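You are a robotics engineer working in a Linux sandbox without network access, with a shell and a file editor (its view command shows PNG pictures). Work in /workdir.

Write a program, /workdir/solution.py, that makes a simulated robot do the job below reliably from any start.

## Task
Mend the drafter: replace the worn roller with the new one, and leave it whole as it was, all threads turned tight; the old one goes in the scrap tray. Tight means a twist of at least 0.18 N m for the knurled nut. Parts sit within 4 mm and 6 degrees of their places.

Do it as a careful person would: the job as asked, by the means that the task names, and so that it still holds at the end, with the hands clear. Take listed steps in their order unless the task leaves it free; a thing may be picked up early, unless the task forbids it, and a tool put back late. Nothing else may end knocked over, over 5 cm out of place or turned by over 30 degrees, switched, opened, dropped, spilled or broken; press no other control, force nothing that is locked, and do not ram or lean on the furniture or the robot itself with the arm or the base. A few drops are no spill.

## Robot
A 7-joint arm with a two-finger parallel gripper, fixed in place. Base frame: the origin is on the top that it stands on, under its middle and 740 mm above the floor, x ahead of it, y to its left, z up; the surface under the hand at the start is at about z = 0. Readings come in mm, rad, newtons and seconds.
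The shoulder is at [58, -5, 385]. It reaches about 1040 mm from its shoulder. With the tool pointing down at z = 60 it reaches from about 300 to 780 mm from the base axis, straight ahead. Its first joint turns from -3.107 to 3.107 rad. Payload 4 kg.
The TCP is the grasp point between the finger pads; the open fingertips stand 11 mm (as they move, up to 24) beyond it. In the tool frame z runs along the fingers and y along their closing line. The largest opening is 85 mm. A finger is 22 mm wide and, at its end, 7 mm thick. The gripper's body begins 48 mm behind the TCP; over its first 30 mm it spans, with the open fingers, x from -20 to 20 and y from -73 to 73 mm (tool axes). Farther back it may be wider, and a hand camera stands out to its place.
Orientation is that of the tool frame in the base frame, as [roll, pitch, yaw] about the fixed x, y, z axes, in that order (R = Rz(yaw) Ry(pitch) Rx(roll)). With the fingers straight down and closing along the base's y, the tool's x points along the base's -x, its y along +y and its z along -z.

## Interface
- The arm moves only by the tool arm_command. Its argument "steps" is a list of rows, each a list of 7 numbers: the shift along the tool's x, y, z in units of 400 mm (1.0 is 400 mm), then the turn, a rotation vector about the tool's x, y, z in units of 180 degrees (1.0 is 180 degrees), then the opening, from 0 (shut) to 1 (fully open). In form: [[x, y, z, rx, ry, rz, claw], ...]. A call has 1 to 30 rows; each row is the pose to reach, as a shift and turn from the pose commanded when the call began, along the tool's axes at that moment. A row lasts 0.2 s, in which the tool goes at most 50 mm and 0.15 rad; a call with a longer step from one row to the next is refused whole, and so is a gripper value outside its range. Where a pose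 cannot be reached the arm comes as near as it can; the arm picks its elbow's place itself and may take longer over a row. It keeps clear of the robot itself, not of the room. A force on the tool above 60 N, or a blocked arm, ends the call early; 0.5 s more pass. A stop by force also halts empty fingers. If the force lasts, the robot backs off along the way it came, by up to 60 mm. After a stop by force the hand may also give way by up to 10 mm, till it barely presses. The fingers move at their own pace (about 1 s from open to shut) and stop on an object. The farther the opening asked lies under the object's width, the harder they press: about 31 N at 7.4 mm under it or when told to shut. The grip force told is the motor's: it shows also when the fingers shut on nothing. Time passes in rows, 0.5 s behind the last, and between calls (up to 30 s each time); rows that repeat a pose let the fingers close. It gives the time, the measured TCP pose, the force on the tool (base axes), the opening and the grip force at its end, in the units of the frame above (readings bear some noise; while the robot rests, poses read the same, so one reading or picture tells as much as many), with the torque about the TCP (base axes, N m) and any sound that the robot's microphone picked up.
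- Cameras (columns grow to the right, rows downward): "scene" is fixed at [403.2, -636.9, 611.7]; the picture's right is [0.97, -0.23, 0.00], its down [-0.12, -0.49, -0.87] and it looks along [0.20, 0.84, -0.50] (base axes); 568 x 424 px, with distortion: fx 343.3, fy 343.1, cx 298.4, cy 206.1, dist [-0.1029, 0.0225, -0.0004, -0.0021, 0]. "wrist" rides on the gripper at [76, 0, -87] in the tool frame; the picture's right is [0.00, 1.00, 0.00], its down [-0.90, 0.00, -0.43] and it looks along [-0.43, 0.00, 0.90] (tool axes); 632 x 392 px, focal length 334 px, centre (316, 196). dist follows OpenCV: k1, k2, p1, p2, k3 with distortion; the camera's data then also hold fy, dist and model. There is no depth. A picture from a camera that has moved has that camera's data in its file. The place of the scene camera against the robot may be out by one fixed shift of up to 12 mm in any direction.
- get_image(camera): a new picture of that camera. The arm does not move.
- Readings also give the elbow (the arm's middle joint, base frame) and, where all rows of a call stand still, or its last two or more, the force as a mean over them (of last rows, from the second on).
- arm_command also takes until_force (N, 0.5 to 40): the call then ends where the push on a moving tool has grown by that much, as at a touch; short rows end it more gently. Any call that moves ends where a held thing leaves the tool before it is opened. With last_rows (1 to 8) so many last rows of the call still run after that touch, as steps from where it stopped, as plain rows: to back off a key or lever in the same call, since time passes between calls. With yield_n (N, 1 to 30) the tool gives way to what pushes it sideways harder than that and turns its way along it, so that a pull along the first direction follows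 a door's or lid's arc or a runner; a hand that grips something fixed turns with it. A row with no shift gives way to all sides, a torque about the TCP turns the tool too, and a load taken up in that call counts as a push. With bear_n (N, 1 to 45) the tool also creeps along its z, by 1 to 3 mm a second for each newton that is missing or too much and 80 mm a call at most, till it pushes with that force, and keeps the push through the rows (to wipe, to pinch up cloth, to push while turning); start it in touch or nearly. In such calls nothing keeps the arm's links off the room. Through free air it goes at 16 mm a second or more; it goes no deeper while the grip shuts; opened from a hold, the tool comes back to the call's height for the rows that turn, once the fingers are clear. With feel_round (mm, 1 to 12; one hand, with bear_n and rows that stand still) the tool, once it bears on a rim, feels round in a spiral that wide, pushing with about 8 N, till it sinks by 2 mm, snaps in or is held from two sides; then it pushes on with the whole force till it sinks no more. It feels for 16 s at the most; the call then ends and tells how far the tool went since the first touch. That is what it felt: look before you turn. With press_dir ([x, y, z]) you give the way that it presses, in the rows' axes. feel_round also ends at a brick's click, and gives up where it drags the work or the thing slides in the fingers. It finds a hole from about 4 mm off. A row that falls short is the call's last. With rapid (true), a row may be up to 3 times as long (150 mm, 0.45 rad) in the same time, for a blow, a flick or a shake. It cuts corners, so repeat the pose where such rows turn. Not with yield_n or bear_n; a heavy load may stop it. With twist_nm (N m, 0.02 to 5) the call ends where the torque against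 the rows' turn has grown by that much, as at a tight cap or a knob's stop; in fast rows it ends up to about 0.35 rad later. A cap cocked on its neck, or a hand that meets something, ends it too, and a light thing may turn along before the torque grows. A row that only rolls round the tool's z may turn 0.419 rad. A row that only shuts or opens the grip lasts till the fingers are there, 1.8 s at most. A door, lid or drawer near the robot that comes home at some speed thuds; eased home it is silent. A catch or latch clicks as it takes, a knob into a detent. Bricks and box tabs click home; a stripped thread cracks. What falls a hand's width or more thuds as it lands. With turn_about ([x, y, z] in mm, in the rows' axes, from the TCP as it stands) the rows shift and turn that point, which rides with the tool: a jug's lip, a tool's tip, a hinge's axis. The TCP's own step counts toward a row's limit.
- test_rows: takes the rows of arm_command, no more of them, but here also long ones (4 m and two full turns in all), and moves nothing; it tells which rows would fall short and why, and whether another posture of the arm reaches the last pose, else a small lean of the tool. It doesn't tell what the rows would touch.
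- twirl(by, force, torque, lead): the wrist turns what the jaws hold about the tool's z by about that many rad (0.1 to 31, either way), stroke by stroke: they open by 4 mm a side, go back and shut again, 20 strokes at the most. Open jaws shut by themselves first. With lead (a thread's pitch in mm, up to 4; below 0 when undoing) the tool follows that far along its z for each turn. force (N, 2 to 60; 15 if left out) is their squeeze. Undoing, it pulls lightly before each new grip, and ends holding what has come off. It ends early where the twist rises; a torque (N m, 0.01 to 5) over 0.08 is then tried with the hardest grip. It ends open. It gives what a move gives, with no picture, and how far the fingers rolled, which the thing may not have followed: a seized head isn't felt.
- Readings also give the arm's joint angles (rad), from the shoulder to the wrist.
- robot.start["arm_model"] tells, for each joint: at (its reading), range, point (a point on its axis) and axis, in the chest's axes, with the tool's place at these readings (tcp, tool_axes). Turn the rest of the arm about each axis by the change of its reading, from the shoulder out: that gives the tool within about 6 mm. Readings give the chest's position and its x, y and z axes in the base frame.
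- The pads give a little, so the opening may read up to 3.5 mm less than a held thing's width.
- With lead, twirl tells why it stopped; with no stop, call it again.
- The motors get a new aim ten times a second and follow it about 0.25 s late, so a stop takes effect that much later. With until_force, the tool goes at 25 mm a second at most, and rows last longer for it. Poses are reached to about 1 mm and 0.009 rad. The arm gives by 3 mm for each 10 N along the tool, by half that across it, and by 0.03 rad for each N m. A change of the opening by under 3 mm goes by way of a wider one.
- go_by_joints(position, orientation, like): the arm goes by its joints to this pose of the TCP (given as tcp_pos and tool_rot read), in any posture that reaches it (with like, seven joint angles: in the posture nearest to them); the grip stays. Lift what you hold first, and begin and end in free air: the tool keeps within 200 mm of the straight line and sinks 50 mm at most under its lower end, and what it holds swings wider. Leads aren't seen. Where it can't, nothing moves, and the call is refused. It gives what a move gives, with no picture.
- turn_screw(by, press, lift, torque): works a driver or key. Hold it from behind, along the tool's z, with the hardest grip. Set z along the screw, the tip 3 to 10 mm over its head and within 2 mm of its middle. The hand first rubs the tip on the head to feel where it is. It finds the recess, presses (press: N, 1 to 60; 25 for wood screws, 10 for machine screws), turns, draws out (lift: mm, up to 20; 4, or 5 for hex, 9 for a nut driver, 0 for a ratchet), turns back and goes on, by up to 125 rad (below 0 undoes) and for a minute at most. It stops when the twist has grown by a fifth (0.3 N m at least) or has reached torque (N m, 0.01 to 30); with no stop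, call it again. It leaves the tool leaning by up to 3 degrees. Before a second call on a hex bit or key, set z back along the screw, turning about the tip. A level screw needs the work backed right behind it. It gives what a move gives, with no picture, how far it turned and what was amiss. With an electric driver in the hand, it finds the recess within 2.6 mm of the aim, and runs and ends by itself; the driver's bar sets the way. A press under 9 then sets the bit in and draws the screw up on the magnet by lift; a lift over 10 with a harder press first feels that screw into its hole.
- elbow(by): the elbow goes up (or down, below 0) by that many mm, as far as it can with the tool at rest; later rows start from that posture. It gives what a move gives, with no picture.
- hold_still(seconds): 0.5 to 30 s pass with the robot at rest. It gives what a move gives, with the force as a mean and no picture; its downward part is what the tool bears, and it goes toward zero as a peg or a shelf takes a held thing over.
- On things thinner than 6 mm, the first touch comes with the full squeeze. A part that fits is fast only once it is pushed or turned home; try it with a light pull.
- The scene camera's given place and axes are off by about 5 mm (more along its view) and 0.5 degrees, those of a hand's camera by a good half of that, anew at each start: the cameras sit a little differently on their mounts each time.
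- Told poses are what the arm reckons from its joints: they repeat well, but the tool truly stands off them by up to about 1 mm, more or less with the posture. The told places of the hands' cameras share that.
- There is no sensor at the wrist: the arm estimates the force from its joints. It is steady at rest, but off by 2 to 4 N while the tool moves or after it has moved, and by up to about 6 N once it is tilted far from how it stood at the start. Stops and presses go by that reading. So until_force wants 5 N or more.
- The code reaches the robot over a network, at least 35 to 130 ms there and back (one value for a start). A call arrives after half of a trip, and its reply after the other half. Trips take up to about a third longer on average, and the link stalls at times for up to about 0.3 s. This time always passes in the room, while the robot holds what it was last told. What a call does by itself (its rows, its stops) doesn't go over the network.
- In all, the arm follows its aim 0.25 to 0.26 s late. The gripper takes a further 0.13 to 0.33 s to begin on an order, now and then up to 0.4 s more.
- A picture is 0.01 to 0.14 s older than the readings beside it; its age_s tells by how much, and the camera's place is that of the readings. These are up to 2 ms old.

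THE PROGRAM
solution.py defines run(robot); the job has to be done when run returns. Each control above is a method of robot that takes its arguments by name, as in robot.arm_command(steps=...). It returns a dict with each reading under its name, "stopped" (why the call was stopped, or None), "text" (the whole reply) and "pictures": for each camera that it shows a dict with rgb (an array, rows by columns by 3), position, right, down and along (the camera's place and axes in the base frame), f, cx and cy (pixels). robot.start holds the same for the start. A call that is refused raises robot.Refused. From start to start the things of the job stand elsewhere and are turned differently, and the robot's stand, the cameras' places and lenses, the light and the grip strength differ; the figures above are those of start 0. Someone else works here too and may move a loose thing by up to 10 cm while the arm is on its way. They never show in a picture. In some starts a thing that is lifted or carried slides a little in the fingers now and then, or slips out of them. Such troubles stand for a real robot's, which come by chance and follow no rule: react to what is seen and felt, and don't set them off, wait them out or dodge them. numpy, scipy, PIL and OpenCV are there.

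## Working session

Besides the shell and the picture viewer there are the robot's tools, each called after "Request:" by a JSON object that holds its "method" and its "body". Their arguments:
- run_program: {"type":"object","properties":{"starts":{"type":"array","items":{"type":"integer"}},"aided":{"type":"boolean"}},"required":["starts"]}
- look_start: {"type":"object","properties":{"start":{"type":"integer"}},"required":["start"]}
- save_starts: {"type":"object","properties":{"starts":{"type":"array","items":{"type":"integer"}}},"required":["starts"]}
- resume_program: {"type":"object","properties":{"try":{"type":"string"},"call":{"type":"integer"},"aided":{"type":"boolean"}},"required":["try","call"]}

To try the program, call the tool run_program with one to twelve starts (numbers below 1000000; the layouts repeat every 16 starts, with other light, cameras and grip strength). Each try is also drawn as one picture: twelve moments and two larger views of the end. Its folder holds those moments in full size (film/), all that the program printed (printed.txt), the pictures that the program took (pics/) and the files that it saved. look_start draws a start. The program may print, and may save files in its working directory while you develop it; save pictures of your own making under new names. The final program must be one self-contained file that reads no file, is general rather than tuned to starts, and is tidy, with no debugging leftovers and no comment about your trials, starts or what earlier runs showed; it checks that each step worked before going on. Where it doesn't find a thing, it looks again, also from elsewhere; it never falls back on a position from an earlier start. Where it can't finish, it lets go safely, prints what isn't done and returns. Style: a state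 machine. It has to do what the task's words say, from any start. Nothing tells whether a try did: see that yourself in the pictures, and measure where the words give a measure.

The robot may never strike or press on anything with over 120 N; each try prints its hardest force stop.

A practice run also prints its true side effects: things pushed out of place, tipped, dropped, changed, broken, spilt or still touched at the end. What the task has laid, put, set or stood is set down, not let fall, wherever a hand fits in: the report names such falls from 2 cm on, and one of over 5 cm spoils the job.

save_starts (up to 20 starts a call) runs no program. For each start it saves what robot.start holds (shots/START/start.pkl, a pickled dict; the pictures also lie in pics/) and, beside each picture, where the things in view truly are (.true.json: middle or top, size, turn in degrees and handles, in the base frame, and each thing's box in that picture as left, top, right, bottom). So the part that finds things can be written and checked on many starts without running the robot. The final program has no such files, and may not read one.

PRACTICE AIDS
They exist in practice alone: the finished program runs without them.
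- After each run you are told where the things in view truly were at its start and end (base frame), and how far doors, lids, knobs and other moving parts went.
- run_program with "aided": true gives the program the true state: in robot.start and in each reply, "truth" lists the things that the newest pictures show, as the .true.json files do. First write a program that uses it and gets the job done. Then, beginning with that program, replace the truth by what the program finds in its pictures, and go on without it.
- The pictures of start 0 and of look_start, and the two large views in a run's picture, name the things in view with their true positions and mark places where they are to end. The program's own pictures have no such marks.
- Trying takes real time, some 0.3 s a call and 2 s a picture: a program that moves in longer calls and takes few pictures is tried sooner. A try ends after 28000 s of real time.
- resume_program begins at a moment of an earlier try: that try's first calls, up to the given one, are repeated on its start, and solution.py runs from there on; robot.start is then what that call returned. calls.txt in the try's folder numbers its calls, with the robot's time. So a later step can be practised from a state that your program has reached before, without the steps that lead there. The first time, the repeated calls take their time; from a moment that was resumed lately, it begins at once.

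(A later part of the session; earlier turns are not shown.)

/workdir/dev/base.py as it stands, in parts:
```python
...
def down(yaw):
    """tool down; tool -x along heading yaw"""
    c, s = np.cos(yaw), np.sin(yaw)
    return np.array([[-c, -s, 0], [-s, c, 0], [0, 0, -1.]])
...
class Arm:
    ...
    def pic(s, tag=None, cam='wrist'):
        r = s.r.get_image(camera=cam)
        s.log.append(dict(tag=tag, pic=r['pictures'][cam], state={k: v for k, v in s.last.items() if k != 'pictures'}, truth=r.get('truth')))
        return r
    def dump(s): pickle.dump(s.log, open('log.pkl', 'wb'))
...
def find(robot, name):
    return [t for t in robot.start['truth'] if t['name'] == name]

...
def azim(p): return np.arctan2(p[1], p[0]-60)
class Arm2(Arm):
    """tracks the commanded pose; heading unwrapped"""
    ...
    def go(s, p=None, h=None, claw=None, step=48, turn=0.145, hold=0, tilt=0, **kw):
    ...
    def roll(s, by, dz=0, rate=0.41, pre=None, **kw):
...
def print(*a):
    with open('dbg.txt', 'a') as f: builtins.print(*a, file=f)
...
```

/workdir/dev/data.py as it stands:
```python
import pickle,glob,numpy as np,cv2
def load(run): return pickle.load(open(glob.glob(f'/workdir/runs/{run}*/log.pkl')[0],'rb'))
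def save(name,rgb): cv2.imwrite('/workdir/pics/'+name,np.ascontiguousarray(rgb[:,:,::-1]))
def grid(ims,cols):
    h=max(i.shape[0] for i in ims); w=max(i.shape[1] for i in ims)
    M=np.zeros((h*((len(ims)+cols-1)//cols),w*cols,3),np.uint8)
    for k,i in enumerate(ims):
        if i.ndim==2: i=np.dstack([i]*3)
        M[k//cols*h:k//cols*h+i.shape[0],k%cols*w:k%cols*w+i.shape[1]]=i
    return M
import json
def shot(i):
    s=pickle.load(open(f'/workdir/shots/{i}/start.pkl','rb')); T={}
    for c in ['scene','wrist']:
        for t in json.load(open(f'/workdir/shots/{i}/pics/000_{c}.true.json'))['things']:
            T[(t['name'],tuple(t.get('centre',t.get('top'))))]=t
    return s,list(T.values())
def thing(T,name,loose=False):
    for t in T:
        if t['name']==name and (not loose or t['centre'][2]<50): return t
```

```bash
cd /workdir; mkdir -p src; cat > src/10_geometry.py <<'EOF'
import cv2
import numpy as np
from scipy.spatial.transform import Rotation

# ---------------------------------------------------------------- geometry
# Lengths are in mm. A pose is a 4 x 4 matrix; a part's x runs along its length.

UP = np.array([0.0, 0.0, 1.0])


def wrap(angle):
    return (angle + np.pi) % (2 * np.pi) - np.pi


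def unit(angle):
    return np.array([np.cos(angle), np.sin(angle), 0.0])


def pose(shift=(0, 0, 0), turn=(0, 0, 0)):
    T = np.eye(4)
    T[:3, :3] = Rotation.from_rotvec(np.array(turn, float)).as_matrix()
    T[:3, 3] = shift
    return T


def level(place, yaw):
    return pose(place, (0, 0, yaw))


def inv(T):
    return np.linalg.inv(T)


def apply(T, points):
    return np.asarray(points, float) @ T[:3, :3].T + T[:3, 3]


def turn_of(T):
    return Rotation.from_matrix(T[:3, :3]).as_rotvec()


def yaw_of(T):
    return np.arctan2(T[1, 0], T[0, 0])


def flat_gap(a, b):
    return np.hypot(a[0] - b[0], a[1] - b[1])


def box(x, y, z):
    return np.array([[a, b, c] for a in x for b in y for c in z], float)


def cylinder(radius, ends, axis):
    t = np.linspace(0, 2 * np.pi, 40, endpoint=False)
    rims = [np.c_[np.full(len(t), end), radius * np.cos(t), radius * np.sin(t)] for end in ends]
    return np.roll(np.vstack(rims), axis, axis=1)

EOF
cat > src/30_view.py <<'EOF'

# ---------------------------------------------------------------- pictures

# Hue of each material against the bench top: (log red/green, log blue/green), tolerance.
HUES = {
    "teal": ((-0.75, 0.04), (0.45, 0.35)),
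    "orange": ((0.75, -0.17), (0.38, 0.26)),
    "red": ((0.90, 0.00), (0.38, 0.22)),
    "gold": ((0.20, -0.75), (0.26, 0.48)),
    "brown": ((0.42, -0.38), (0.20, 0.28)),
}
# Mix of red, green and blue that drops most at the rim of each material.
CONTRASTS = {
    "teal": (-1.0, 0.5, 0.5),
    "orange": (1.0, -1.0, 0.0),
    "red": (1.0, -1.0, 0.0),
    "gold": (0.0, 1.0, -1.0),
    "brown": (0.3, 0.7, -1.0),
    "dark": (-0.6, 0.0, -0.2),
}


def bench_colour(rgb):
    """The commonest greyish colour of a picture, which is that of the bench top."""
    pixels = cv2.blur(rgb, (5, 5))[::4, ::4].reshape(-1, 3).astype(float) + 4
    hue = np.log(pixels[:, [0, 2]] / pixels[:, [1]])
    keep = (pixels[:, 1] > 65) & (pixels.max(1) < 235) & (np.abs(hue - (0.02, -0.11)) < 0.16).all(1)
    if keep.sum() < 100:
        return np.array([122.0, 120.0, 108.0])
    for reach in (0.08, 0.05, 0.04):
        near = keep & (np.abs(hue - np.median(hue[keep], axis=0)) < reach).all(1)
        keep = near if near.sum() > 50 else keep
    return np.median(pixels[keep], axis=0)


def camera_pose(picture):
    T = pose(picture["position"])
    axes = np.array([picture["right"], picture["down"], picture["along"]], float).T
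    T[:3, :3] = Rotation.from_matrix(axes).as_matrix()
    return T


class View:
    """One picture, white-balanced on the bench top, with its camera."""

    def __init__(self, picture, grey=None):
        rgb = picture["rgb"]
        grey = bench_colour(rgb) if grey is None else grey
        self.rgb = (rgb.astype(np.float32) + 4) * (grey.mean() / grey).astype(np.float32)
        self.size = np.array(rgb.shape[1::-1])
        self.camera = camera_pose(picture)
        self.focal = np.array([picture["f"], picture.get("fy") or picture["f"]])
        self.centre = np.array([picture["cx"], picture["cy"]])
        self.dist = picture.get("dist")
        self.clear = np.ones(rgb.shape[:2], np.uint8)
        log = np.log(cv2.GaussianBlur(self.rgb, (0, 0), 0.8))
        self.hue = log[..., [0, 2]] - log[..., [1]]
        self.light = log.mean(axis=2)
        self.maps = {}

    def pixels(self, local):
        """Pixels of points given in the camera's frame."""
        xy = local[:, :2] / np.maximum(local[:, 2:], 5.0)
        if self.dist is not None:
            r2 = np.minimum((xy ** 2).sum(1, keepdims=True), 2.0)
            xy = xy * (1 + self.dist[0] * r2 + self.dist[1] * r2 ** 2)
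        return xy * self.focal + self.centre

    def project(self, points):
        return self.pixels(apply(inv(self.camera), points))

    def paint(self, image, solids, value):
        for solid in solids:
            hull = cv2.convexHull(np.round(self.project(solid)).astype(np.int32))
            cv2.fillConvexPoly(image, hull, value)

    def hide(self, solids, margin=3):
        """Marks what these solids (base frame) cover as not to be trusted."""
        cover = np.zeros_like(self.clear)
        self.paint(cover, solids, 1)
        self.clear &= 1 - cv2.dilate(cover, np.ones((2 * margin + 1,) * 2, np.uint8))

    def likeness(self, colour):
        """From 0 to 1, how much each pixel has the material's hue."""
        if colour not in self.maps:
            middle, tolerance = np.array(HUES[colour], np.float32)
            off = np.linalg.norm((self.hue - middle) / tolerance, axis=2)
            self.maps[colour] = np.clip(2.5 * (1.2 - off), 0, 1)
        return self.maps[colour]

    def contrast(self, colour):
        key = colour, "contrast"
        if key not in self.maps:
            mix = self.rgb @ np.array(CONTRASTS[colour], np.float32)
            self.maps[key] = cv2.GaussianBlur(mix, (0, 0), 0.8)
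        return self.maps[key]


def sample(image, uv):
    uv = np.asarray(uv, np.float32)
    grid = uv if uv.ndim == 3 else uv[:, None]
    values = cv2.remap(image, grid[..., 0], grid[..., 1], cv2.INTER_LINEAR)
    return values if uv.ndim == 3 else values[:, 0]


# ---------------------------------------------------------------- fitting a model to pictures

def outline(view, T, model):
    """Points on the visible outline of each solid: (colour, model points, outward normals)."""
    clear = view.clear.copy()
    for solid in reversed(model):
        uv = view.project(apply(T, solid.points))
        ring = cv2.convexHull(uv.astype(np.float32), returnPoints=False)[:, 0]
        if solid.colour and len(ring) > 2:
            ring = np.append(ring, ring[0])
            sides = np.diff(uv[ring], axis=0)
            arc = np.r_[0, np.cumsum(np.linalg.norm(sides, axis=1) + 1e-9)]
            at = np.arange(1.0, arc[-1], np.clip(arc[-1] / 80, 2.0, 8.0))[:2000]
            k = np.searchsorted(arc, at) - 1
            share = ((at - arc[k]) / (arc[k + 1] - arc[k]))[:, None]
            points = solid.points[ring[k]] * (1 - share) + solid.points[ring[k + 1]] * share
            normals = sides[k, ::-1] * (1, -1) / (arc[k + 1] - arc[k])[:, None]
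            if len(at):
                here = view.project(apply(T, points))
                seen = (sample(clear, here) > 0) & (here > 3).all(1) & (here < view.size - 4).all(1)
                if seen.any():
                    yield solid.colour, points[seen], normals[seen] * (-1 if solid.hollow else 1)
        if not solid.hollow:
            hull = cv2.convexHull(np.round(uv).astype(np.int32))
            cv2.fillConvexPoly(clear, hull, 0)
            cv2.polylines(clear, [hull], True, 0, 5)


def find_rim(view, colour, uv, normals, reach):
    """How far along each normal the material ends (px), and whether it clearly does."""
    steps = np.arange(-reach - 1.5, reach + 1.6, 0.5)
    by_hue = reach > 4 and colour in HUES
    image = view.likeness(colour) if by_hue else view.contrast(colour)
    rays = uv[:, None] + steps[None, :, None] * normals[:, None]
    profile = sample(image, np.clip(rays, 0, view.size - 1))
    drop = profile[:, :-4] - profile[:, 4:]
    steps = steps[2:-2]
    best = np.argmax(drop * (1 - 0.4 * np.abs(steps) / reach), axis=1)
    rows = np.arange(len(uv))
    for _ in range(2):
        best = np.clip(best, 1, len(steps) - 2)
        best += np.argmax([drop[rows, best + d] for d in (-1, 0, 1)], axis=0) - 1
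    inner = np.clip(best, 1, len(steps) - 2)
    before, peak, after = (drop[rows, inner + d] for d in (-1, 0, 1))
    offset = steps[inner] + 0.25 * (before - after) / np.minimum(before - 2 * peak + after, -1e-6)
    return offset, (best == inner) & (peak > (0.25 if by_hue else 6.0))


class Fit:
    """The pose T at which a model's outline lies best on the rims in some views.

    spread tells how far T may lie from the guess, as shifts (mm) and turns (rad) in its own
    axes. With mount_spread, the camera's error on its mount is found as well. quality is the
    share of the visible outline that lies on a rim.
    """

    def __init__(self, views, model, guess, spread, reach=12, mount_spread=(1e-6,) * 6):
        scale = np.r_[spread, mount_spread].astype(float)
        x = np.zeros(12)
        self.quality = 0.0
        for r in [r for r in (24, 24, 12, 12, 6, 6) if r <= reach] + [3, 3, 2, 2]:
            self.T, self.mount = guess @ pose(x[:3], x[3:6]), pose(x[6:9], x[9:])
            slopes, offsets, total = self.measure(views, model, r)
            if len(offsets) < 12:
                self.quality = 0.0
                return
            slopes, step = slopes * scale, np.zeros(12)
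            for cut in (r, r / 2, r / 3, r / 4):
                weight = 1 / (1 + ((offsets - slopes @ step) / cut) ** 2) ** 2 / max(1.0, r / 3) ** 2
                weighted = slopes.T * weight
                step = np.linalg.solve(weighted @ slopes + np.eye(12), weighted @ offsets - x / scale)
            x += step * scale
            self.quality = np.sum(np.abs(offsets - slopes @ step) < 1.0) / total
        self.T, self.mount = guess @ pose(x[:3], x[3:6]), pose(x[6:9], x[9:])

    def measure(self, views, model, reach):
        slopes, offsets, total = [np.zeros((0, 12))], [np.zeros(0)], 0
        for view in views:
            to_camera = inv(view.camera @ self.mount) @ self.T
            for colour, points, normals in outline(view, view.camera @ to_camera, model):
                local = apply(to_camera, points)
                offset, good = find_rim(view, colour, view.pixels(local), normals, reach)
                slope = normals * view.focal / local[:, 2:]
                slope = np.c_[slope, -(slope * local[:, :2]).sum(1) / local[:, 2]]
                own = slope @ to_camera[:3, :3]
                slopes.append(np.c_[own, np.cross(points, own), -slope, -np.cross(local, slope)][good])
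                offsets.append(offset[good])
                total += len(points)
        return np.vstack(slopes), np.concatenate(offsets), total

EOF
cat > dev/dims.py <<'EOF'
import sys; sys.path.insert(0,'dev')
from data import *
from collections import namedtuple
exec(open('src/10_geometry.py').read()); exec(open('src/30_view.py').read())
Solid=namedtuple('Solid','points colour hollow',defaults=(None,False))
from scipy.optimize import least_squares
np.set_printoptions(precision=2,suppress=True,linewidth=150)
def tool(st):
    T=pose(st['tcp_pos']); T[:3,:3]=Rotation.from_euler('xyz',st['tool_rot']).as_matrix(); return T
def fingers(w):
    tip=24.2-13.2*(w/85)**2.7; out=[]
    for s in (-1,1):
        out+=[box((-11,11),(s*w/2,s*(w/2+8)),(tip-38,tip)), np.vstack([box((-14,14),(s*(w/2+2),s*(w/2+16)),(tip-30,tip-45)),box((-20,20),(s*10,s*73),(-48,-60))])]
    return out
def mk(e):
    v=View(e['pic']); T=tool(e['state']); v.hide([apply(T,f) for f in fingers(e['state']['grip_width'])]); return v
P0=dict(pl=115,pw=76,pt=8,wl=75,wi=57,wo=67,wt=73,ci=21,co=55,cr=14,cz=62,cp=50,bl=108,bw=13,b0=78,b1=90,nr=14.8,n0=90,n1=106,np=94,wr=13.5)
def model(p):
    m=[Solid(box((-p['pl'],p['pl']),(-p['pw'],p['pw']),(0,p['pt'])),'dark')]
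    m+=[Solid(cylinder(8,(8,78),2)+[s*94,0,0]) for s in (-1,1)]
    m+=[Solid(box((-p['wl'],p['wl']),(s*p['wi'],s*(p['wo']+5)),(8,p['wt']))) for s in (-1,1)]
    mm=[]
    for x in (-1,0,1):
        for s in (-1,1): mm.append(Solid(cylinder(p['cr'] if x else p['wr'],(s*p['ci'],s*p['co']),1)+[x*p['cp'],0,p['cz']],'teal' if x else 'brown'))
    mm.append(Solid(box((-p['bl'],p['bl']),(-p['bw'],p['bw']),(p['b0'],p['b1'])),'orange'))
    mm+=[Solid(cylinder(p['nr'],(p['n0'],p['n1']),2)+[s*p['np'],0,0],'gold') for s in (-1,1)]
    return m,mm
def draw(v,T,ms,z=1,mount=np.eye(4)):
    im=cv2.resize(np.clip(v.rgb,0,255).astype(np.uint8),None,fx=z,fy=z,interpolation=cv2.INTER_CUBIC)
    T=v.camera@inv(v.camera@mount)@T
    for m in ms:
      for col,pts,n in outline(v,T,m):
        uv=v.project(apply(T,pts)); off,g=find_rim(v,col,uv,n,2)
        for q,o,gg in zip(uv,off,g): cv2.circle(im,tuple(np.round((q+.5)*z-.5).astype(int)),1 if z>1 else 0,(255,255,255) if gg and abs(o)<1 else (255,0,255),-1)
    return im
if __name__=='__main__':
  ims=[]
  for r in ['007_start2','007_start3','007_start10','007_start13']:
    L=load(r); st=thing(L[0]['truth'],'drafter stand'); G=level([*st['centre'][:2],0],np.radians(st['yaw']))
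    V=[mk(e) for e in L[2:7]]
    m,mm=model(P0)
    f=Fit(V,mm,G,(5,5,1,.003,.003,.05),12,(3,3,3,.006,.006,.006))
    print(r,f.quality,(inv(G)@f.T)[:3,3],np.degrees(turn_of(inv(G)@f.T)),f.mount[:3,3],np.degrees(turn_of(f.mount)))
    obs=[]
    for v in V:
        T=v.camera@inv(v.camera@f.mount)@f.T; full=m+mm
        for k,s in enumerate(full):
            if not s.colour: continue
            sub=[Solid(t.points,t.colour if j==k else None) for j,t in enumerate(full)]
            for col,pts,n in outline(v,T,sub):
                uv=v.project(apply(T,pts)); off,g=find_rim(v,col,uv,n,4); obs.append((v,k,(uv+n*off[:,None])[g]))
    keys=['pl','pw','pt','ci','co','cr','cz','cp','bl','bw','b0','b1','nr','n0','wr']
    def res(x):
        p=dict(P0); p.update(zip(keys,x[12:])); full=sum(model(p),[]); out=[]
        for v,k,q in obs:
            uv=v.pixels(apply(inv(v.camera@f.mount@pose(x[6:9],x[9:12]/100))@f.T@pose(x[:3],x[3:6]/100),full[k].points))
            h=uv[cv2.convexHull(uv.astype(np.float32),returnPoints=False)[:,0]]; d=np.roll(h,-1,0)-h; nn=d[:,::-1]*(1,-1)/np.linalg.norm(d,axis=1)[:,None]
            out.append((q@nn.T-(h*nn).sum(1)).max(1))
        return np.r_[np.concatenate(out),x[:12]*.3]
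    s=least_squares(res,np.r_[np.zeros(12),[P0[k] for k in keys]],loss='cauchy',f_scale=.4,max_nfev=25)
    print(s.x[:12],' '.join(f'{k}={v:.2f}' for k,v in zip(keys,s.x[12:])),np.median(abs(s.fun)))
    ims+=[draw(v,f.T,[m+mm],2,f.mount)[:640,200:1100] for v in V[1:3]] if r in('007_start2','007_start13') else []
  save('a.png',grid(ims,2))
EOF
python3 dev/dims.py
```

```text
007_start2 0.5262103505843072 [-0.94  0.35 -0.58] [-0.12 -0.15  0.21] [-0.95  2.29 -4.77] [ 0.14 -0.1   0.22]
[-0.13 -0.09 -0.27 -0.12  0.13  0.2  -0.01 -0.16  0.76  0.03  0.02 -0.17] pl=114.22 pw=74.63 pt=12.14 ci=22.28 co=53.87 cr=13.85 cz=62.78 cp=50.08 bl=107.44 bw=13.15 b0=79.48 b1=89.96 nr=14.47 n0=95.08 wr=13.62 0.26294092830022464
007_start3 0.5096322241681261 [ 0.87 -1.81  0.05] [-0.27 -0.05 -0.75] [1.42 1.75 1.2 ] [ 0.16 -0.42  0.18]
[-0.05  0.16  0.86  0.04 -0.12  0.24 -0.39 -0.36 -0.01 -0.26  0.14 -0.21] pl=114.48 pw=74.44 pt=12.01 ci=22.33 co=53.83 cr=13.51 cz=63.14 cp=50.04 bl=107.80 bw=13.08 b0=79.00 b1=89.96 nr=14.39 n0=94.81 wr=12.95 0.2938071113567844
007_start10 0.5393454038997214 [1.97 0.14 0.3 ] [-0.14 -0.08  0.08] [ 0.29 -1.5   2.75] [-0.25 -0.05  0.22]
[ 0.03 -0.08 -0.09 -0.05 -0.13 -0.    0.12 -1.24  0.47 -0.46 -0.08  0.03] pl=114.04 pw=74.59 pt=12.83 ci=22.47 co=53.79 cr=13.84 cz=62.64 cp=50.10 bl=108.24 bw=13.08 b0=79.42 b1=90.33 nr=14.47 n0=95.27 wr=13.22 0.24324795316135805
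007_start13 0.5150375939849624 [-0.45 -0.86 -0.31] [-0.13  0.08  0.42] [ 0.62  1.4  -1.88] [-0.01 -0.04  0.02]
[-0.12  0.51  0.62  0.46  0.07  0.49 -0.43 -0.86  0.15 -0.44  0.15 -0.48] pl=113.89 pw=74.33 pt=13.54 ci=22.44 co=53.60 cr=13.66 cz=63.16 cp=50.00 bl=107.49 bw=13.10 b0=79.32 b1=90.08 nr=14.45 n0=95.10 wr=13.03 0.249093248900067
```

View /workdir/pics/a.png

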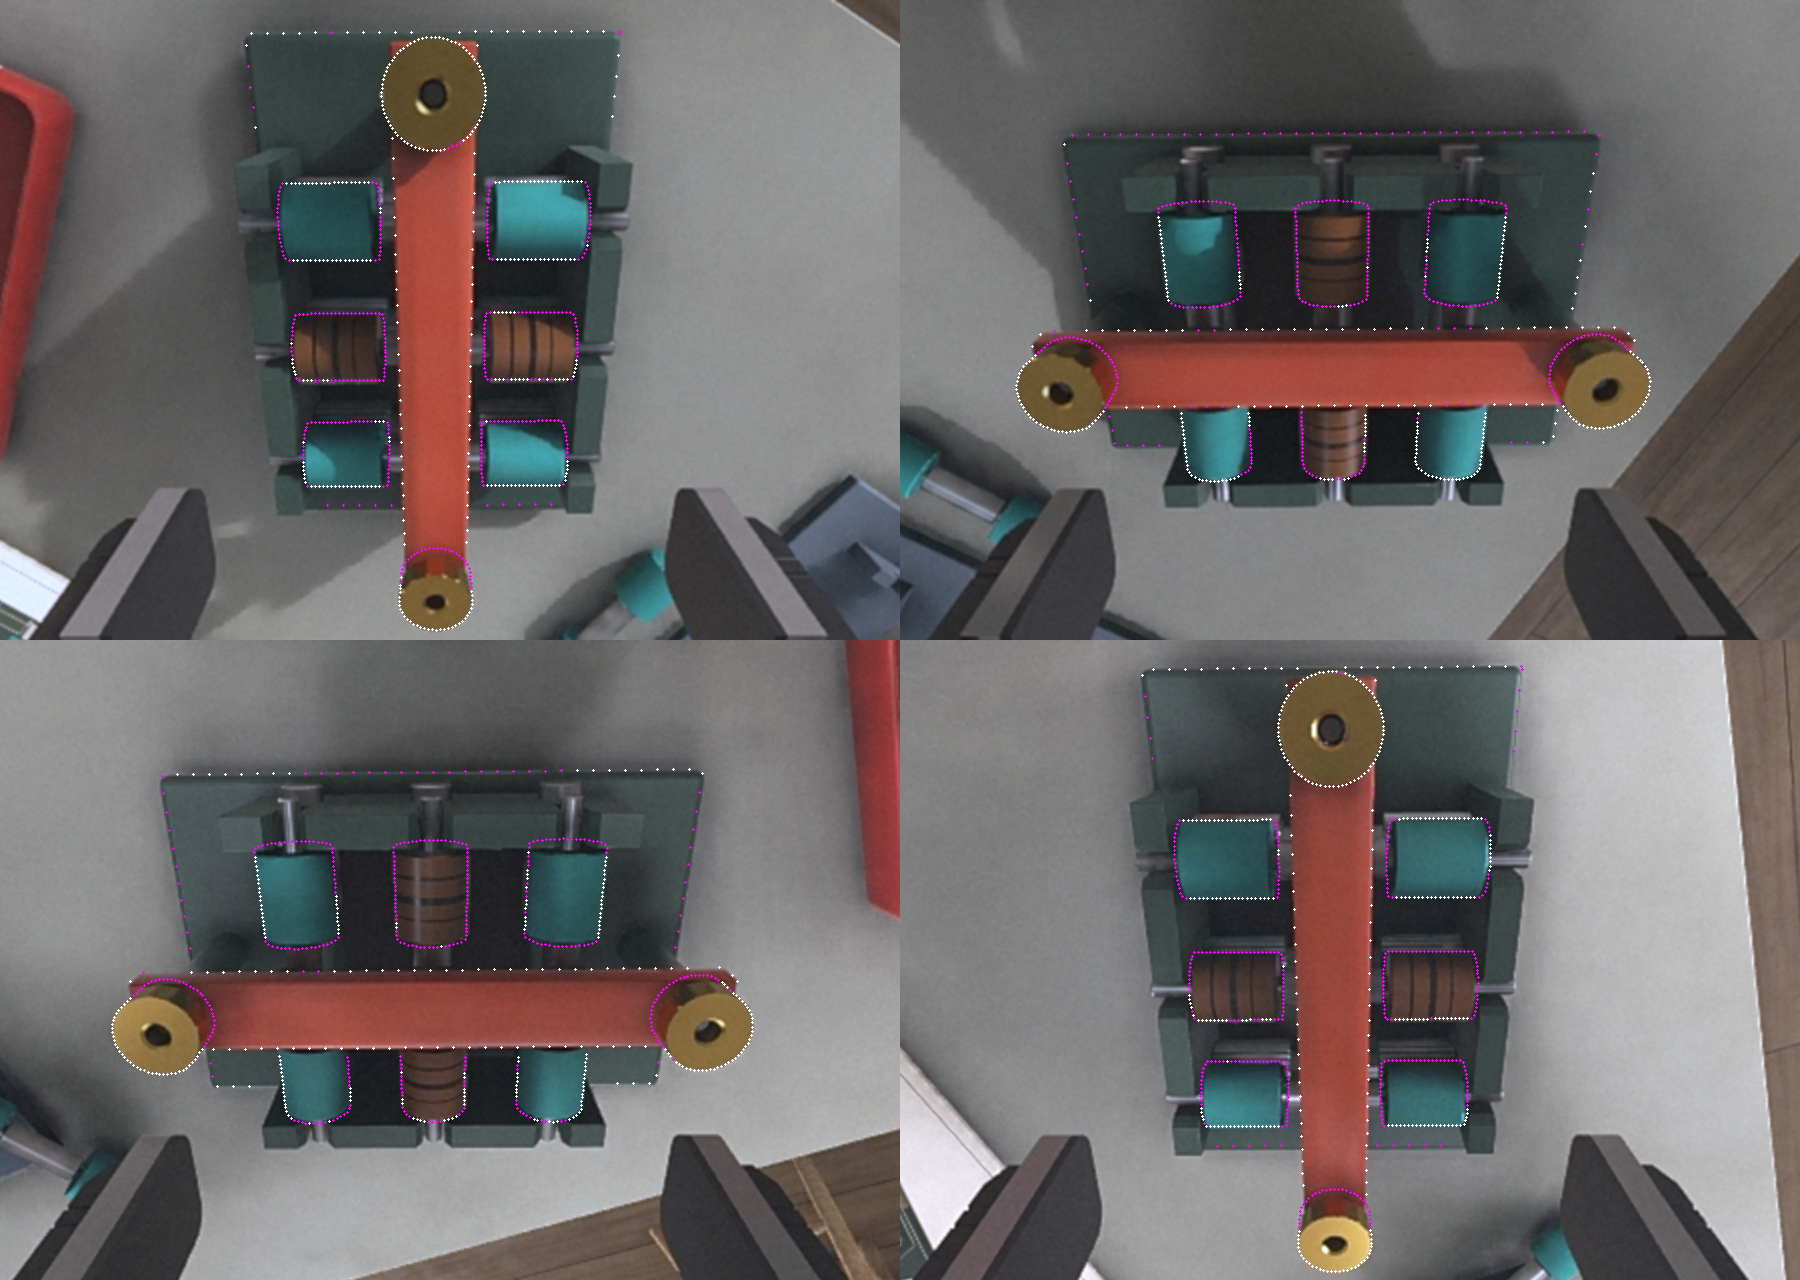

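```bash
cd /workdir; python3 - <<'EOF'
s=open('src/30_view.py').read()
s=s.replace("""                here = view.project(apply(T, points))
                seen = (sample(clear, here) > 0) & (here > 3).all(1) & (here < view.size - 4).all(1)
""","""                here = view.project(apply(T, points))
                seen = (sample(clear, here) > 0) & (here > 3).all(1) & (here < view.size - 4).all(1)
                seen &= (points - solid.points.mean(0)) @ T[2, :3] > solid.above
""")
open('src/30_view.py','w').write(s)
s=open('dev/dims.py').read()
s=s.replace("'points colour hollow',defaults=(None,False)","'points colour above hollow',defaults=(None,-99,False)")
s=s.replace("P0=dict(pl=115,pw=76,pt=8,wl=75,wi=57,wo=67,wt=73,ci=21,co=55,cr=14,cz=62,cp=50,bl=108,bw=13,b0=78,b1=90,nr=14.8,n0=90,n1=106,np=94,wr=13.5)","P0=dict(pl=114.3,pw=74.5,pt=11,wl=75,wi=57,wo=67,wt=73,ci=22.3,co=53.8,cr=13.9,cz=62.3,cp=50,bl=107.8,bw=13,b0=78.5,b1=90,nr=14.5,n0=105.5,n1=106,np=94,wr=13.3)")
s=s.replace("'teal' if x else 'brown')","'teal' if x else 'brown',-6)").replace("(0,p['pt'])),'dark')","(0,p['pt'])),'dark',0)")
s=s.replace("mm+=[Solid(cylinder(p['nr'],(p['n0'],p['n1']),2)+[s*p['np'],0,0],'gold') for s in (-1,1)]","mm+=[Solid(cylinder(p['nr'],(90,p['n1']),2)+[s*p['np'],0,0],'gold',7) for s in (-1,1)]")
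s=s.replace("Solid(t.points,t.colour if j==k else None)","t._replace(colour=t.colour if j==k else None)").replace("'nr','n0','wr']","'nr','wr']")
s=s.replace("f=Fit(V,mm,G","f=Fit(V,m+mm,G")
s=s.replace("  save('a.png',grid(ims,2))","")
open('dev/dims.py','w').write(s)
EOF
python3 dev/dims.py
```

```text
007_start2 0.7804681194511703 [-1.06  0.51 -0.55] [-0.03 -0.08  0.26] [-1.08  2.4  -3.91] [ 0.22 -0.07  0.19]
[-0.01  0.02 -0.7   0.04 -0.    0.05  0.07 -0.18  0.16 -0.03 -0.02 -0.07] pl=114.36 pw=75.37 pt=11.77 ci=22.20 co=53.87 cr=13.85 cz=62.84 cp=50.08 bl=107.45 bw=13.13 b0=79.61 b1=90.18 nr=14.56 wr=13.59 0.2463394524408784
007_start3 0.781021897810219 [ 0.92 -1.41  0.18] [-0.08 -0.13 -0.65] [1.26 1.18 1.96] [ 0.04 -0.39  0.1 ]
[-0.08 -0.2   0.19 -0.21  0.02 -0.04  0.07  0.01 -0.38 -0.07 -0.03  0.05] pl=114.36 pw=73.49 pt=12.45 ci=22.28 co=53.80 cr=13.48 cz=63.39 cp=50.00 bl=107.83 bw=13.07 b0=79.26 b1=90.26 nr=14.49 wr=12.89 0.26636370222719563
007_start10 0.8164419312744672 [1.92 0.06 0.42] [-0.18 -0.09  0.13] [ 0.17 -2.25  3.31] [-0.41 -0.04  0.21]
[ 0.05  0.13 -0.31  0.17 -0.07 -0.15  0.31 -0.47  0.   -0.2  -0.13  0.11] pl=114.13 pw=75.10 pt=12.65 ci=22.30 co=53.77 cr=13.81 cz=62.83 cp=50.05 bl=108.35 bw=13.08 b0=79.75 b1=90.37 nr=14.53 wr=13.15 0.21720958688787562
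007_start13 0.8231785257775884 [-0.55 -0.46 -0.18] [0.06 0.12 0.63] [ 0.43  0.68 -1.19] [-0.16 -0.   -0.2 ]
[-0.05  0.06  0.07  0.07  0.03  0.11 -0.26 -0.07 -0.24 -0.09  0.1  -0.09] pl=114.12 pw=73.37 pt=13.05 ci=22.36 co=53.68 cr=13.69 cz=63.09 cp=49.98 bl=107.57 bw=13.09 b0=79.48 b1=90.16 nr=14.50 wr=13.09 0.21491505905811437
```

```bash
cd /workdir; cat dev/base.py > solution.py; cat >> solution.py <<'EOF'
def run(robot):
    a = Arm2(robot)
    st = find(robot, 'drafter stand')[0]; c = np.array(st['centre']); y = np.radians(st['yaw'])
    az = azim(c); e = np.array([np.cos(az), np.sin(az), 0])
    a.go([*a.p[:2], 390])
    m = c - 60*e; m[2] = 390
    s = 1 if a.last['joint angles'][6] > 0 else -1
    a.go(m, az-np.pi+s*np.pi/2, hold=1); a.pic('survey'); print(a.last['joint angles'])
    a.go(m, az-np.pi, hold=1); a.pic('survey'); print(a.last['joint angles'])
    a.go(m, az-np.pi-s*np.pi/2, hold=1); a.pic('survey'); print(a.last['joint angles'])
    a.pic('scene', 'scene')
    def test(P):
        rows = [[float(x) for x in [*(a.cR.T@(np.array(q)-a.cp)/400), *(Rot.from_matrix(a.cR.T@R).as_rotvec()/np.pi), 0.4]] for q, R in P]
        t=time.time(); r = robot.test_rows(steps=rows); print(time.time()-t, {k:v for k,v in r.items() if k!='truth'})
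    R=down(az-np.pi); o=np.array([60,0,0])
    test([(o+e*500+[0,0,150],R),(o+e*500+[0,0,30],R)])
    test([(o+e*800+[0,0,150],R),(o+e*800+[0,0,30],R)])
    test([(o+e*200+[0,0,150],R),(o+e*200+[0,0,30],R)])
    hs = sorted([wrap(y+k*np.pi/2-az+np.pi) for k in range(4)], reverse=s<0)
    for q in hs:
        if abs(q) > 2.7: q = np.sign(q)*2.7
        a.view([c[0], c[1], 90], az-np.pi+q, 300, 0.40); a.go(hold=1); a.pic('cal')
    n = c+94*np.array([np.cos(y), np.sin(y), 0])
    for q in ((1.57,-1.57) if s>0 else (-1.57,1.57)):
        a.go([n[0], n[1], 140], azim(n)-np.pi+q, hold=1); a.pic('near')
    a.dump()
EOF
```

```text
(no output)
```

Request:
{"method": "run_program", "body": {"starts": [0,1,20,5,22,23,8,25,27,28,14,31], "aided": true}}

```text
start 0: the program ran to its end; ended at 34 s after 28 calls; force stops 0; side effects: none; picture: runs/013_start0/film.png
truly, at the start (base frame, mm): drafter stand middle [533.0, 159.0, 49.0], turned 48.0 degrees; roller middle [499.0, 122.0, 62.0], turned 48.0 degrees; roller middle [149.0, 231.0, 14.0], turned -13.0 degrees; roller middle [566.0, 196.0, 62.0], turned 48.0 degrees; weighting arm middle [533.0, 159.0, 80.0], turned 48.0 degrees; knurled nut middle [470.0, 89.0, 98.0], turned 48.0 degrees; knurled nut middle [596.0, 229.0, 98.0], turned 48.0 degrees; worn roller middle [533.0, 159.0, 62.0], turned 48.0 degrees; draft scrap top [766.0, 129.0, 4.0], turned -8.0 degrees; spare roller board middle [282.0, 145.0, 17.0], turned 9.0 degrees; drafter leaflet middle [527.0, 444.0, 133.0], turned -2.0 degrees
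truly, at the end (base frame, mm): drafter stand middle [533.0, 159.0, 49.0], turned 48.0 degrees; roller middle [499.0, 122.0, 62.0], turned 48.0 degrees; roller middle [149.0, 231.0, 14.0], turned -13.0 degrees; roller middle [566.0, 196.0, 62.0], turned 48.0 degrees; weighting arm middle [533.0, 159.0, 80.0], turned 48.0 degrees; knurled nut middle [470.0, 89.0, 98.0], turned 48.0 degrees; knurled nut middle [596.0, 229.0, 98.0], turned 48.0 degrees; worn roller middle [533.0, 159.0, 62.0], turned 48.0 degrees; draft scrap top [766.0, 129.0, 4.0], turned -8.0 degrees; drafter leaflet middle [527.0, 444.0, 133.0], turned -2.0 degrees; scrap tray middle [766.0, 129.0, 16.0], turned -8.0 degrees; spare roller board middle [282.0, 145.0, 17.0], turned 9.0 degrees

start 1: the program ran to its end; ended at 33 s after 28 calls; force stops 0; side effects: none; picture: runs/013_start1/film.png
truly, at the start (base frame, mm): drafter stand middle [464.0, -47.0, 49.0], turned -27.0 degrees; roller middle [420.0, -24.0, 62.0], turned -27.0 degrees; roller middle [171.0, -248.0, 14.0], turned -119.0 degrees; roller middle [509.0, -70.0, 62.0], turned -27.0 degrees; weighting arm middle [464.0, -47.0, 80.0], turned -27.0 degrees; knurled nut middle [381.0, -4.0, 98.0], turned -27.0 degrees; knurled nut middle [548.0, -91.0, 98.0], turned -27.0 degrees; worn roller middle [464.0, -47.0, 62.0], turned -27.0 degrees; draft scrap top [731.0, -68.0, 4.0], turned -5.0 degrees; drafter leaflet middle [475.0, 243.0, 133.0], turned 5.0 degrees
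truly, at the end (base frame, mm): drafter stand middle [464.0, -47.0, 49.0], turned -27.0 degrees; roller middle [420.0, -24.0, 62.0], turned -27.0 degrees; roller middle [171.0, -248.0, 14.0], turned -119.0 degrees; roller middle [509.0, -70.0, 62.0], turned -27.0 degrees; weighting arm middle [464.0, -47.0, 80.0], turned -27.0 degrees; knurled nut middle [381.0, -4.0, 98.0], turned -27.0 degrees; knurled nut middle [548.0, -91.0, 98.0], turned -27.0 degrees; worn roller middle [464.0, -47.0, 62.0], turned -27.0 degrees; draft scrap top [731.0, -68.0, 4.0], turned -5.0 degrees; scrap tray middle [731.0, -68.0, 16.0], turned -5.0 degrees; drafter leaflet middle [475.0, 243.0, 133.0], turned 5.0 degrees; spare roller board middle [212.0, -67.0, 17.0], turned -6.0 degrees

start 20: the program ran to its end; ended at 32 s after 28 calls; force stops 0; side effects: none; picture: runs/013_start20/film.png
truly, at the start (base frame, mm): drafter stand middle [557.0, 171.0, 49.0], turned 14.0 degrees; roller middle [509.0, 159.0, 62.0], turned 14.0 degrees; roller middle [223.0, 187.0, 20.0], turned -125.0 degrees; roller middle [606.0, 183.0, 62.0], turned 14.0 degrees; weighting arm middle [557.0, 171.0, 80.0], turned 14.0 degrees; knurled nut middle [466.0, 148.0, 98.0], turned 14.0 degrees; knurled nut middle [649.0, 194.0, 98.0], turned 14.0 degrees; worn roller middle [557.0, 171.0, 62.0], turned 14.0 degrees; draft scrap top [814.0, 135.0, 4.0], turned -14.0 degrees; drafter leaflet middle [548.0, 410.0, 133.0], turned 5.0 degrees; spare roller board middle [296.0, 138.0, 17.0], turned 9.0 degrees
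truly, at the end (base frame, mm): drafter stand middle [557.0, 171.0, 49.0], turned 14.0 degrees; roller middle [509.0, 159.0, 62.0], turned 14.0 degrees; roller middle [223.0, 187.0, 20.0], turned -125.0 degrees; roller middle [606.0, 183.0, 62.0], turned 14.0 degrees; weighting arm middle [557.0, 171.0, 80.0], turned 14.0 degrees; knurled nut middle [466.0, 148.0, 98.0], turned 14.0 degrees; knurled nut middle [649.0, 194.0, 98.0], turned 14.0 degrees; worn roller middle [557.0, 171.0, 62.0], turned 14.0 degrees; draft scrap top [814.0, 135.0, 4.0], turned -14.0 degrees; scrap tray middle [814.0, 135.0, 16.0], turned -14.0 degrees; drafter leaflet middle [548.0, 410.0, 133.0], turned 5.0 degrees; spare roller board middle [296.0, 138.0, 17.0], turned 9.0 degrees

start 5: the program ran to its end; ended at 35 s after 28 calls; force stops 0; side effects: none; picture: runs/013_start5/film.png
truly, at the start (base frame, mm): drafter stand middle [120.0, 553.0, 49.0], turned 60.0 degrees; roller middle [96.0, 509.0, 62.0], turned 60.0 degrees; roller middle [51.0, 309.0, 23.0], turned -117.0 degrees; roller middle [145.0, 596.0, 62.0], turned 60.0 degrees; weighting arm middle [120.0, 553.0, 80.0], turned 60.0 degrees; knurled nut middle [74.0, 471.0, 98.0], turned 60.0 degrees; knurled nut middle [167.0, 634.0, 98.0], turned 60.0 degrees; worn roller middle [120.0, 553.0, 62.0], turned 60.0 degrees; draft scrap top [68.0, 831.0, 4.0], turned 111.0 degrees; drafter leaflet middle [-245.0, 534.0, 133.0], turned 91.0 degrees; spare roller board middle [19.0, 328.0, 17.0], turned 103.0 degrees
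truly, at the end (base frame, mm): drafter stand middle [120.0, 553.0, 49.0], turned 60.0 degrees; roller middle [96.0, 509.0, 62.0], turned 60.0 degrees; roller middle [51.0, 309.0, 23.0], turned -117.0 degrees; roller middle [145.0, 596.0, 62.0], turned 60.0 degrees; weighting arm middle [120.0, 553.0, 80.0], turned 60.0 degrees; knurled nut middle [74.0, 471.0, 98.0], turned 60.0 degrees; knurled nut middle [167.0, 634.0, 98.0], turned 60.0 degrees; worn roller middle [120.0, 553.0, 62.0], turned 60.0 degrees; draft scrap top [68.0, 831.0, 4.0], turned 111.0 degrees; scrap tray middle [68.0, 831.0, 16.0], turned 111.0 degrees; spare roller board middle [19.0, 328.0, 17.0], turned 103.0 degrees; drafter leaflet middle [-245.0, 534.0, 133.0], turned 91.0 degrees

start 22: the program ran to its end; ended at 32 s after 28 calls; force stops 0; side effects: none; picture: runs/013_start22/film.png
truly, at the start (base frame, mm): drafter stand middle [567.0, 143.0, 49.0], turned -20.0 degrees; roller middle [520.0, 160.0, 62.0], turned -20.0 degrees; roller middle [415.0, 54.0, 14.0], turned -15.0 degrees; roller middle [614.0, 126.0, 62.0], turned -20.0 degrees; weighting arm middle [567.0, 143.0, 80.0], turned -20.0 degrees; knurled nut middle [479.0, 175.0, 98.0], turned -20.0 degrees; knurled nut middle [656.0, 111.0, 98.0], turned -20.0 degrees; worn roller middle [567.0, 143.0, 62.0], turned -20.0 degrees; draft scrap top [804.0, 127.0, 4.0], turned -6.0 degrees; drafter leaflet middle [552.0, 409.0, 133.0], turned 2.0 degrees; spare roller board middle [307.0, 152.0, 17.0], turned -19.0 degrees
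truly, at the end (base frame, mm): drafter stand middle [567.0, 143.0, 49.0], turned -20.0 degrees; roller middle [520.0, 160.0, 62.0], turned -20.0 degrees; roller middle [415.0, 54.0, 14.0], turned -15.0 degrees; roller middle [614.0, 126.0, 62.0], turned -20.0 degrees; weighting arm middle [567.0, 143.0, 80.0], turned -20.0 degrees; knurled nut middle [479.0, 175.0, 98.0], turned -20.0 degrees; knurled nut middle [656.0, 111.0, 98.0], turned -20.0 degrees; worn roller middle [567.0, 143.0, 62.0], turned -20.0 degrees; draft scrap top [804.0, 127.0, 4.0], turned -6.0 degrees; scrap tray middle [804.0, 127.0, 16.0], turned -6.0 degrees; drafter leaflet middle [552.0, 409.0, 133.0], turned 2.0 degrees; spare roller board middle [307.0, 152.0, 17.0], turned -19.0 degrees

start 23: the program ran to its end; ended at 33 s after 28 calls; force stops 0; side effects: none; picture: runs/013_start23/film.png
truly, at the start (base frame, mm): drafter stand middle [480.0, 148.0, 49.0], turned 27.0 degrees; roller middle [435.0, 125.0, 62.0], turned 27.0 degrees; roller middle [310.0, 187.0, 14.0], turned 180.0 degrees; roller middle [525.0, 170.0, 62.0], turned 27.0 degrees; weighting arm middle [480.0, 148.0, 80.0], turned 27.0 degrees; knurled nut middle [396.0, 105.0, 98.0], turned 27.0 degrees; knurled nut middle [564.0, 190.0, 98.0], turned 27.0 degrees; worn roller middle [480.0, 148.0, 62.0], turned 27.0 degrees; draft scrap top [749.0, 143.0, 4.0], turned 24.0 degrees; drafter leaflet middle [490.0, 412.0, 133.0], turned -2.0 degrees; spare roller board middle [181.0, 184.0, 17.0], turned -3.0 degrees
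truly, at the end (base frame, mm): drafter stand middle [480.0, 148.0, 49.0], turned 27.0 degrees; roller middle [435.0, 125.0, 62.0], turned 27.0 degrees; roller middle [310.0, 187.0, 14.0], turned 180.0 degrees; roller middle [525.0, 170.0, 62.0], turned 27.0 degrees; weighting arm middle [480.0, 148.0, 80.0], turned 27.0 degrees; knurled nut middle [396.0, 105.0, 98.0], turned 27.0 degrees; knurled nut middle [564.0, 190.0, 98.0], turned 27.0 degrees; worn roller middle [480.0, 148.0, 62.0], turned 27.0 degrees; draft scrap top [749.0, 143.0, 4.0], turned 24.0 degrees; scrap tray middle [749.0, 143.0, 16.0], turned 24.0 degrees; drafter leaflet middle [490.0, 412.0, 133.0], turned -2.0 degrees; spare roller board middle [181.0, 184.0, 17.0], turned -3.0 degrees

start 8: the program ran to its end; ended at 33 s after 28 calls; force stops 0; side effects: none; picture: runs/013_start8/film.png
truly, at the start (base frame, mm): drafter stand middle [315.0, 399.0, 49.0], turned 34.0 degrees; roller middle [273.0, 371.0, 62.0], turned 34.0 degrees; roller middle [108.0, 434.0, 18.0], turned 140.0 degrees; roller middle [356.0, 427.0, 62.0], turned 34.0 degrees; weighting arm middle [315.0, 399.0, 80.0], turned 34.0 degrees; knurled nut middle [237.0, 346.0, 98.0], turned 34.0 degrees; knurled nut middle [393.0, 451.0, 98.0], turned 34.0 degrees; worn roller middle [315.0, 399.0, 62.0], turned 34.0 degrees; draft scrap top [486.0, 631.0, 4.0], turned -134.0 degrees; spare roller board middle [88.0, 326.0, 17.0], turned 56.0 degrees; drafter leaflet middle [93.0, 724.0, 133.0], turned 54.0 degrees
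truly, at the end (base frame, mm): drafter stand middle [315.0, 399.0, 49.0], turned 34.0 degrees; roller middle [273.0, 371.0, 62.0], turned 34.0 degrees; roller middle [108.0, 434.0, 18.0], turned 140.0 degrees; roller middle [356.0, 427.0, 62.0], turned 34.0 degrees; weighting arm middle [315.0, 399.0, 80.0], turned 34.0 degrees; knurled nut middle [237.0, 346.0, 98.0], turned 34.0 degrees; knurled nut middle [393.0, 451.0, 98.0], turned 34.0 degrees; worn roller middle [315.0, 399.0, 62.0], turned 34.0 degrees; draft scrap top [486.0, 631.0, 4.0], turned -134.0 degrees; scrap tray middle [486.0, 631.0, 16.0], turned -134.0 degrees; spare roller board middle [88.0, 326.0, 17.0], turned 56.0 degrees; drafter leaflet middle [93.0, 724.0, 133.0], turned 54.0 degrees

start 25: the program ran to its end; ended at 32 s after 28 calls; force stops 0; side effects: none; picture: runs/013_start25/film.png
truly, at the start (base frame, mm): drafter stand middle [544.0, 97.0, 49.0], turned -38.0 degrees; roller middle [505.0, 128.0, 62.0], turned -38.0 degrees; roller middle [295.0, 228.0, 20.0], turned -159.0 degrees; roller middle [584.0, 66.0, 62.0], turned -38.0 degrees; weighting arm middle [544.0, 97.0, 80.0], turned -38.0 degrees; knurled nut middle [470.0, 155.0, 98.0], turned -38.0 degrees; knurled nut middle [618.0, 39.0, 98.0], turned -38.0 degrees; worn roller middle [544.0, 97.0, 62.0], turned -38.0 degrees; draft scrap top [799.0, 148.0, 4.0], turned 2.0 degrees; drafter leaflet middle [485.0, 432.0, 133.0], turned 3.0 degrees; spare roller board middle [262.0, 134.0, 17.0], turned -4.0 degrees
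truly, at the end (base frame, mm): drafter stand middle [544.0, 97.0, 49.0], turned -38.0 degrees; roller middle [505.0, 128.0, 62.0], turned -38.0 degrees; roller middle [295.0, 228.0, 20.0], turned -159.0 degrees; roller middle [584.0, 66.0, 62.0], turned -38.0 degrees; weighting arm middle [544.0, 97.0, 80.0], turned -38.0 degrees; knurled nut middle [470.0, 155.0, 98.0], turned -38.0 degrees; knurled nut middle [618.0, 39.0, 98.0], turned -38.0 degrees; worn roller middle [544.0, 97.0, 62.0], turned -38.0 degrees; draft scrap top [799.0, 148.0, 4.0], turned 2.0 degrees; scrap tray middle [799.0, 148.0, 16.0], turned 2.0 degrees; spare roller board middle [262.0, 134.0, 17.0], turned -4.0 degrees; drafter leaflet middle [485.0, 432.0, 133.0], turned 3.0 degrees

start 27: the program ran to its end; ended at 36 s after 28 calls; force stops 0; side effects: none; picture: runs/013_start27/film.png
truly, at the start (base frame, mm): drafter stand middle [546.0, 109.0, 49.0], turned -55.0 degrees; roller middle [517.0, 150.0, 62.0], turned -55.0 degrees; roller middle [304.0, 213.0, 20.0], turned 76.0 degrees; roller middle [574.0, 68.0, 62.0], turned -55.0 degrees; weighting arm middle [546.0, 109.0, 80.0], turned -55.0 degrees; knurled nut middle [492.0, 186.0, 98.0], turned -55.0 degrees; knurled nut middle [599.0, 32.0, 98.0], turned -55.0 degrees; worn roller middle [546.0, 109.0, 62.0], turned -55.0 degrees; draft scrap top [776.0, 95.0, 4.0], turned 18.0 degrees
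truly, at the end (base frame, mm): drafter stand middle [546.0, 109.0, 49.0], turned -55.0 degrees; roller middle [517.0, 150.0, 62.0], turned -55.0 degrees; roller middle [304.0, 213.0, 20.0], turned 76.0 degrees; roller middle [574.0, 68.0, 62.0], turned -55.0 degrees; weighting arm middle [546.0, 109.0, 80.0], turned -55.0 degrees; knurled nut middle [492.0, 186.0, 98.0], turned -55.0 degrees; knurled nut middle [599.0, 32.0, 98.0], turned -55.0 degrees; worn roller middle [546.0, 109.0, 62.0], turned -55.0 degrees; draft scrap top [776.0, 95.0, 4.0], turned 18.0 degrees; scrap tray middle [776.0, 95.0, 16.0], turned 18.0 degrees; drafter leaflet middle [492.0, 404.0, 133.0], turned 10.0 degrees; spare roller board middle [240.0, 133.0, 17.0], turned 2.0 degrees

start 28: the program ran to its end; ended at 33 s after 28 calls; force stops 0; side effects: none; picture: runs/013_start28/film.png
truly, at the start (base frame, mm): drafter stand middle [550.0, 111.0, 49.0], turned -4.0 degrees; roller middle [500.0, 114.0, 62.0], turned -4.0 degrees; roller middle [310.0, 49.0, 23.0], turned 99.0 degrees; roller middle [599.0, 107.0, 62.0], turned -4.0 degrees; weighting arm middle [550.0, 111.0, 80.0], turned -4.0 degrees; knurled nut middle [456.0, 117.0, 98.0], turned -4.0 degrees; knurled nut middle [643.0, 104.0, 98.0], turned -4.0 degrees; worn roller middle [550.0, 111.0, 62.0], turned -4.0 degrees; draft scrap top [822.0, 124.0, 4.0], turned -2.0 degrees; spare roller board middle [307.0, 133.0, 17.0], turned -16.0 degrees
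truly, at the end (base frame, mm): drafter stand middle [550.0, 111.0, 49.0], turned -4.0 degrees; roller middle [500.0, 114.0, 62.0], turned -4.0 degrees; roller middle [310.0, 49.0, 23.0], turned 99.0 degrees; roller middle [599.0, 107.0, 62.0], turned -4.0 degrees; weighting arm middle [550.0, 111.0, 80.0], turned -4.0 degrees; knurled nut middle [456.0, 117.0, 98.0], turned -4.0 degrees; knurled nut middle [643.0, 104.0, 98.0], turned -4.0 degrees; worn roller middle [550.0, 111.0, 62.0], turned -4.0 degrees; draft scrap top [822.0, 124.0, 4.0], turned -2.0 degrees; scrap tray middle [822.0, 124.0, 16.0], turned -2.0 degrees; drafter leaflet middle [552.0, 404.0, 133.0], turned 9.0 degrees; spare roller board middle [307.0, 133.0, 17.0], turned -16.0 degrees

start 14: the program ran to its end; ended at 33 s after 28 calls; force stops 0; side effects: none; picture: runs/013_start14/film.png
truly, at the start (base frame, mm): drafter stand middle [501.0, 34.0, 49.0], turned 38.0 degrees; roller middle [462.0, 3.0, 62.0], turned 38.0 degrees; roller middle [311.0, 68.0, 14.0], turned -168.0 degrees; roller middle [540.0, 65.0, 62.0], turned 38.0 degrees; weighting arm middle [501.0, 34.0, 80.0], turned 38.0 degrees; knurled nut middle [427.0, -24.0, 98.0], turned 38.0 degrees; knurled nut middle [575.0, 92.0, 98.0], turned 38.0 degrees; worn roller middle [501.0, 34.0, 62.0], turned 38.0 degrees; draft scrap top [752.0, 126.0, 4.0], turned -8.0 degrees; scrap tray middle [752.0, 126.0, 16.0], turned -8.0 degrees; drafter leaflet middle [498.0, 377.0, 133.0], turned 5.0 degrees; spare roller board middle [243.0, 81.0, 17.0], turned 12.0 degrees
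truly, at the end (base frame, mm): drafter stand middle [501.0, 34.0, 49.0], turned 38.0 degrees; roller middle [462.0, 3.0, 62.0], turned 38.0 degrees; roller middle [311.0, 68.0, 14.0], turned -168.0 degrees; roller middle [540.0, 65.0, 62.0], turned 38.0 degrees; weighting arm middle [501.0, 34.0, 80.0], turned 38.0 degrees; knurled nut middle [427.0, -24.0, 98.0], turned 38.0 degrees; knurled nut middle [575.0, 92.0, 98.0], turned 38.0 degrees; worn roller middle [501.0, 34.0, 62.0], turned 38.0 degrees; draft scrap top [752.0, 126.0, 4.0], turned -8.0 degrees; scrap tray middle [752.0, 126.0, 16.0], turned -8.0 degrees; drafter leaflet middle [498.0, 377.0, 133.0], turned 5.0 degrees; spare roller board middle [243.0, 81.0, 17.0], turned 12.0 degrees

start 31: the program ran to its end; ended at 34 s after 28 calls; force stops 0; side effects: none; picture: runs/013_start31/film.png
truly, at the start (base frame, mm): drafter stand middle [598.0, 129.0, 49.0], turned -19.0 degrees; roller middle [551.0, 146.0, 62.0], turned -19.0 degrees; roller middle [327.0, 230.0, 20.0], turned 82.0 degrees; roller middle [645.0, 113.0, 62.0], turned -19.0 degrees; weighting arm middle [598.0, 129.0, 80.0], turned -19.0 degrees; knurled nut middle [509.0, 160.0, 98.0], turned -19.0 degrees; knurled nut middle [687.0, 99.0, 98.0], turned -19.0 degrees; worn roller middle [598.0, 129.0, 62.0], turned -19.0 degrees; draft scrap top [841.0, 147.0, 4.0], turned 9.0 degrees; spare roller board middle [325.0, 145.0, 17.0], turned -24.0 degrees; scrap tray middle [841.0, 147.0, 16.0], turned 9.0 degrees; drafter leaflet middle [562.0, 428.0, 133.0], turned -3.0 degrees
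truly, at the end (base frame, mm): drafter stand middle [598.0, 129.0, 49.0], turned -19.0 degrees; roller middle [551.0, 146.0, 62.0], turned -19.0 degrees; roller middle [327.0, 230.0, 20.0], turned 82.0 degrees; roller middle [645.0, 113.0, 62.0], turned -19.0 degrees; weighting arm middle [598.0, 129.0, 80.0], turned -19.0 degrees; knurled nut middle [509.0, 160.0, 98.0], turned -19.0 degrees; knurled nut middle [687.0, 99.0, 98.0], turned -19.0 degrees; worn roller middle [598.0, 129.0, 62.0], turned -19.0 degrees; draft scrap top [841.0, 147.0, 4.0], turned 9.0 degrees; scrap tray middle [841.0, 147.0, 16.0], turned 9.0 degrees; drafter leaflet middle [562.0, 428.0, 133.0], turned -3.0 degrees; spare roller board middle [325.0, 145.0, 17.0], turned -24.0 degrees
```

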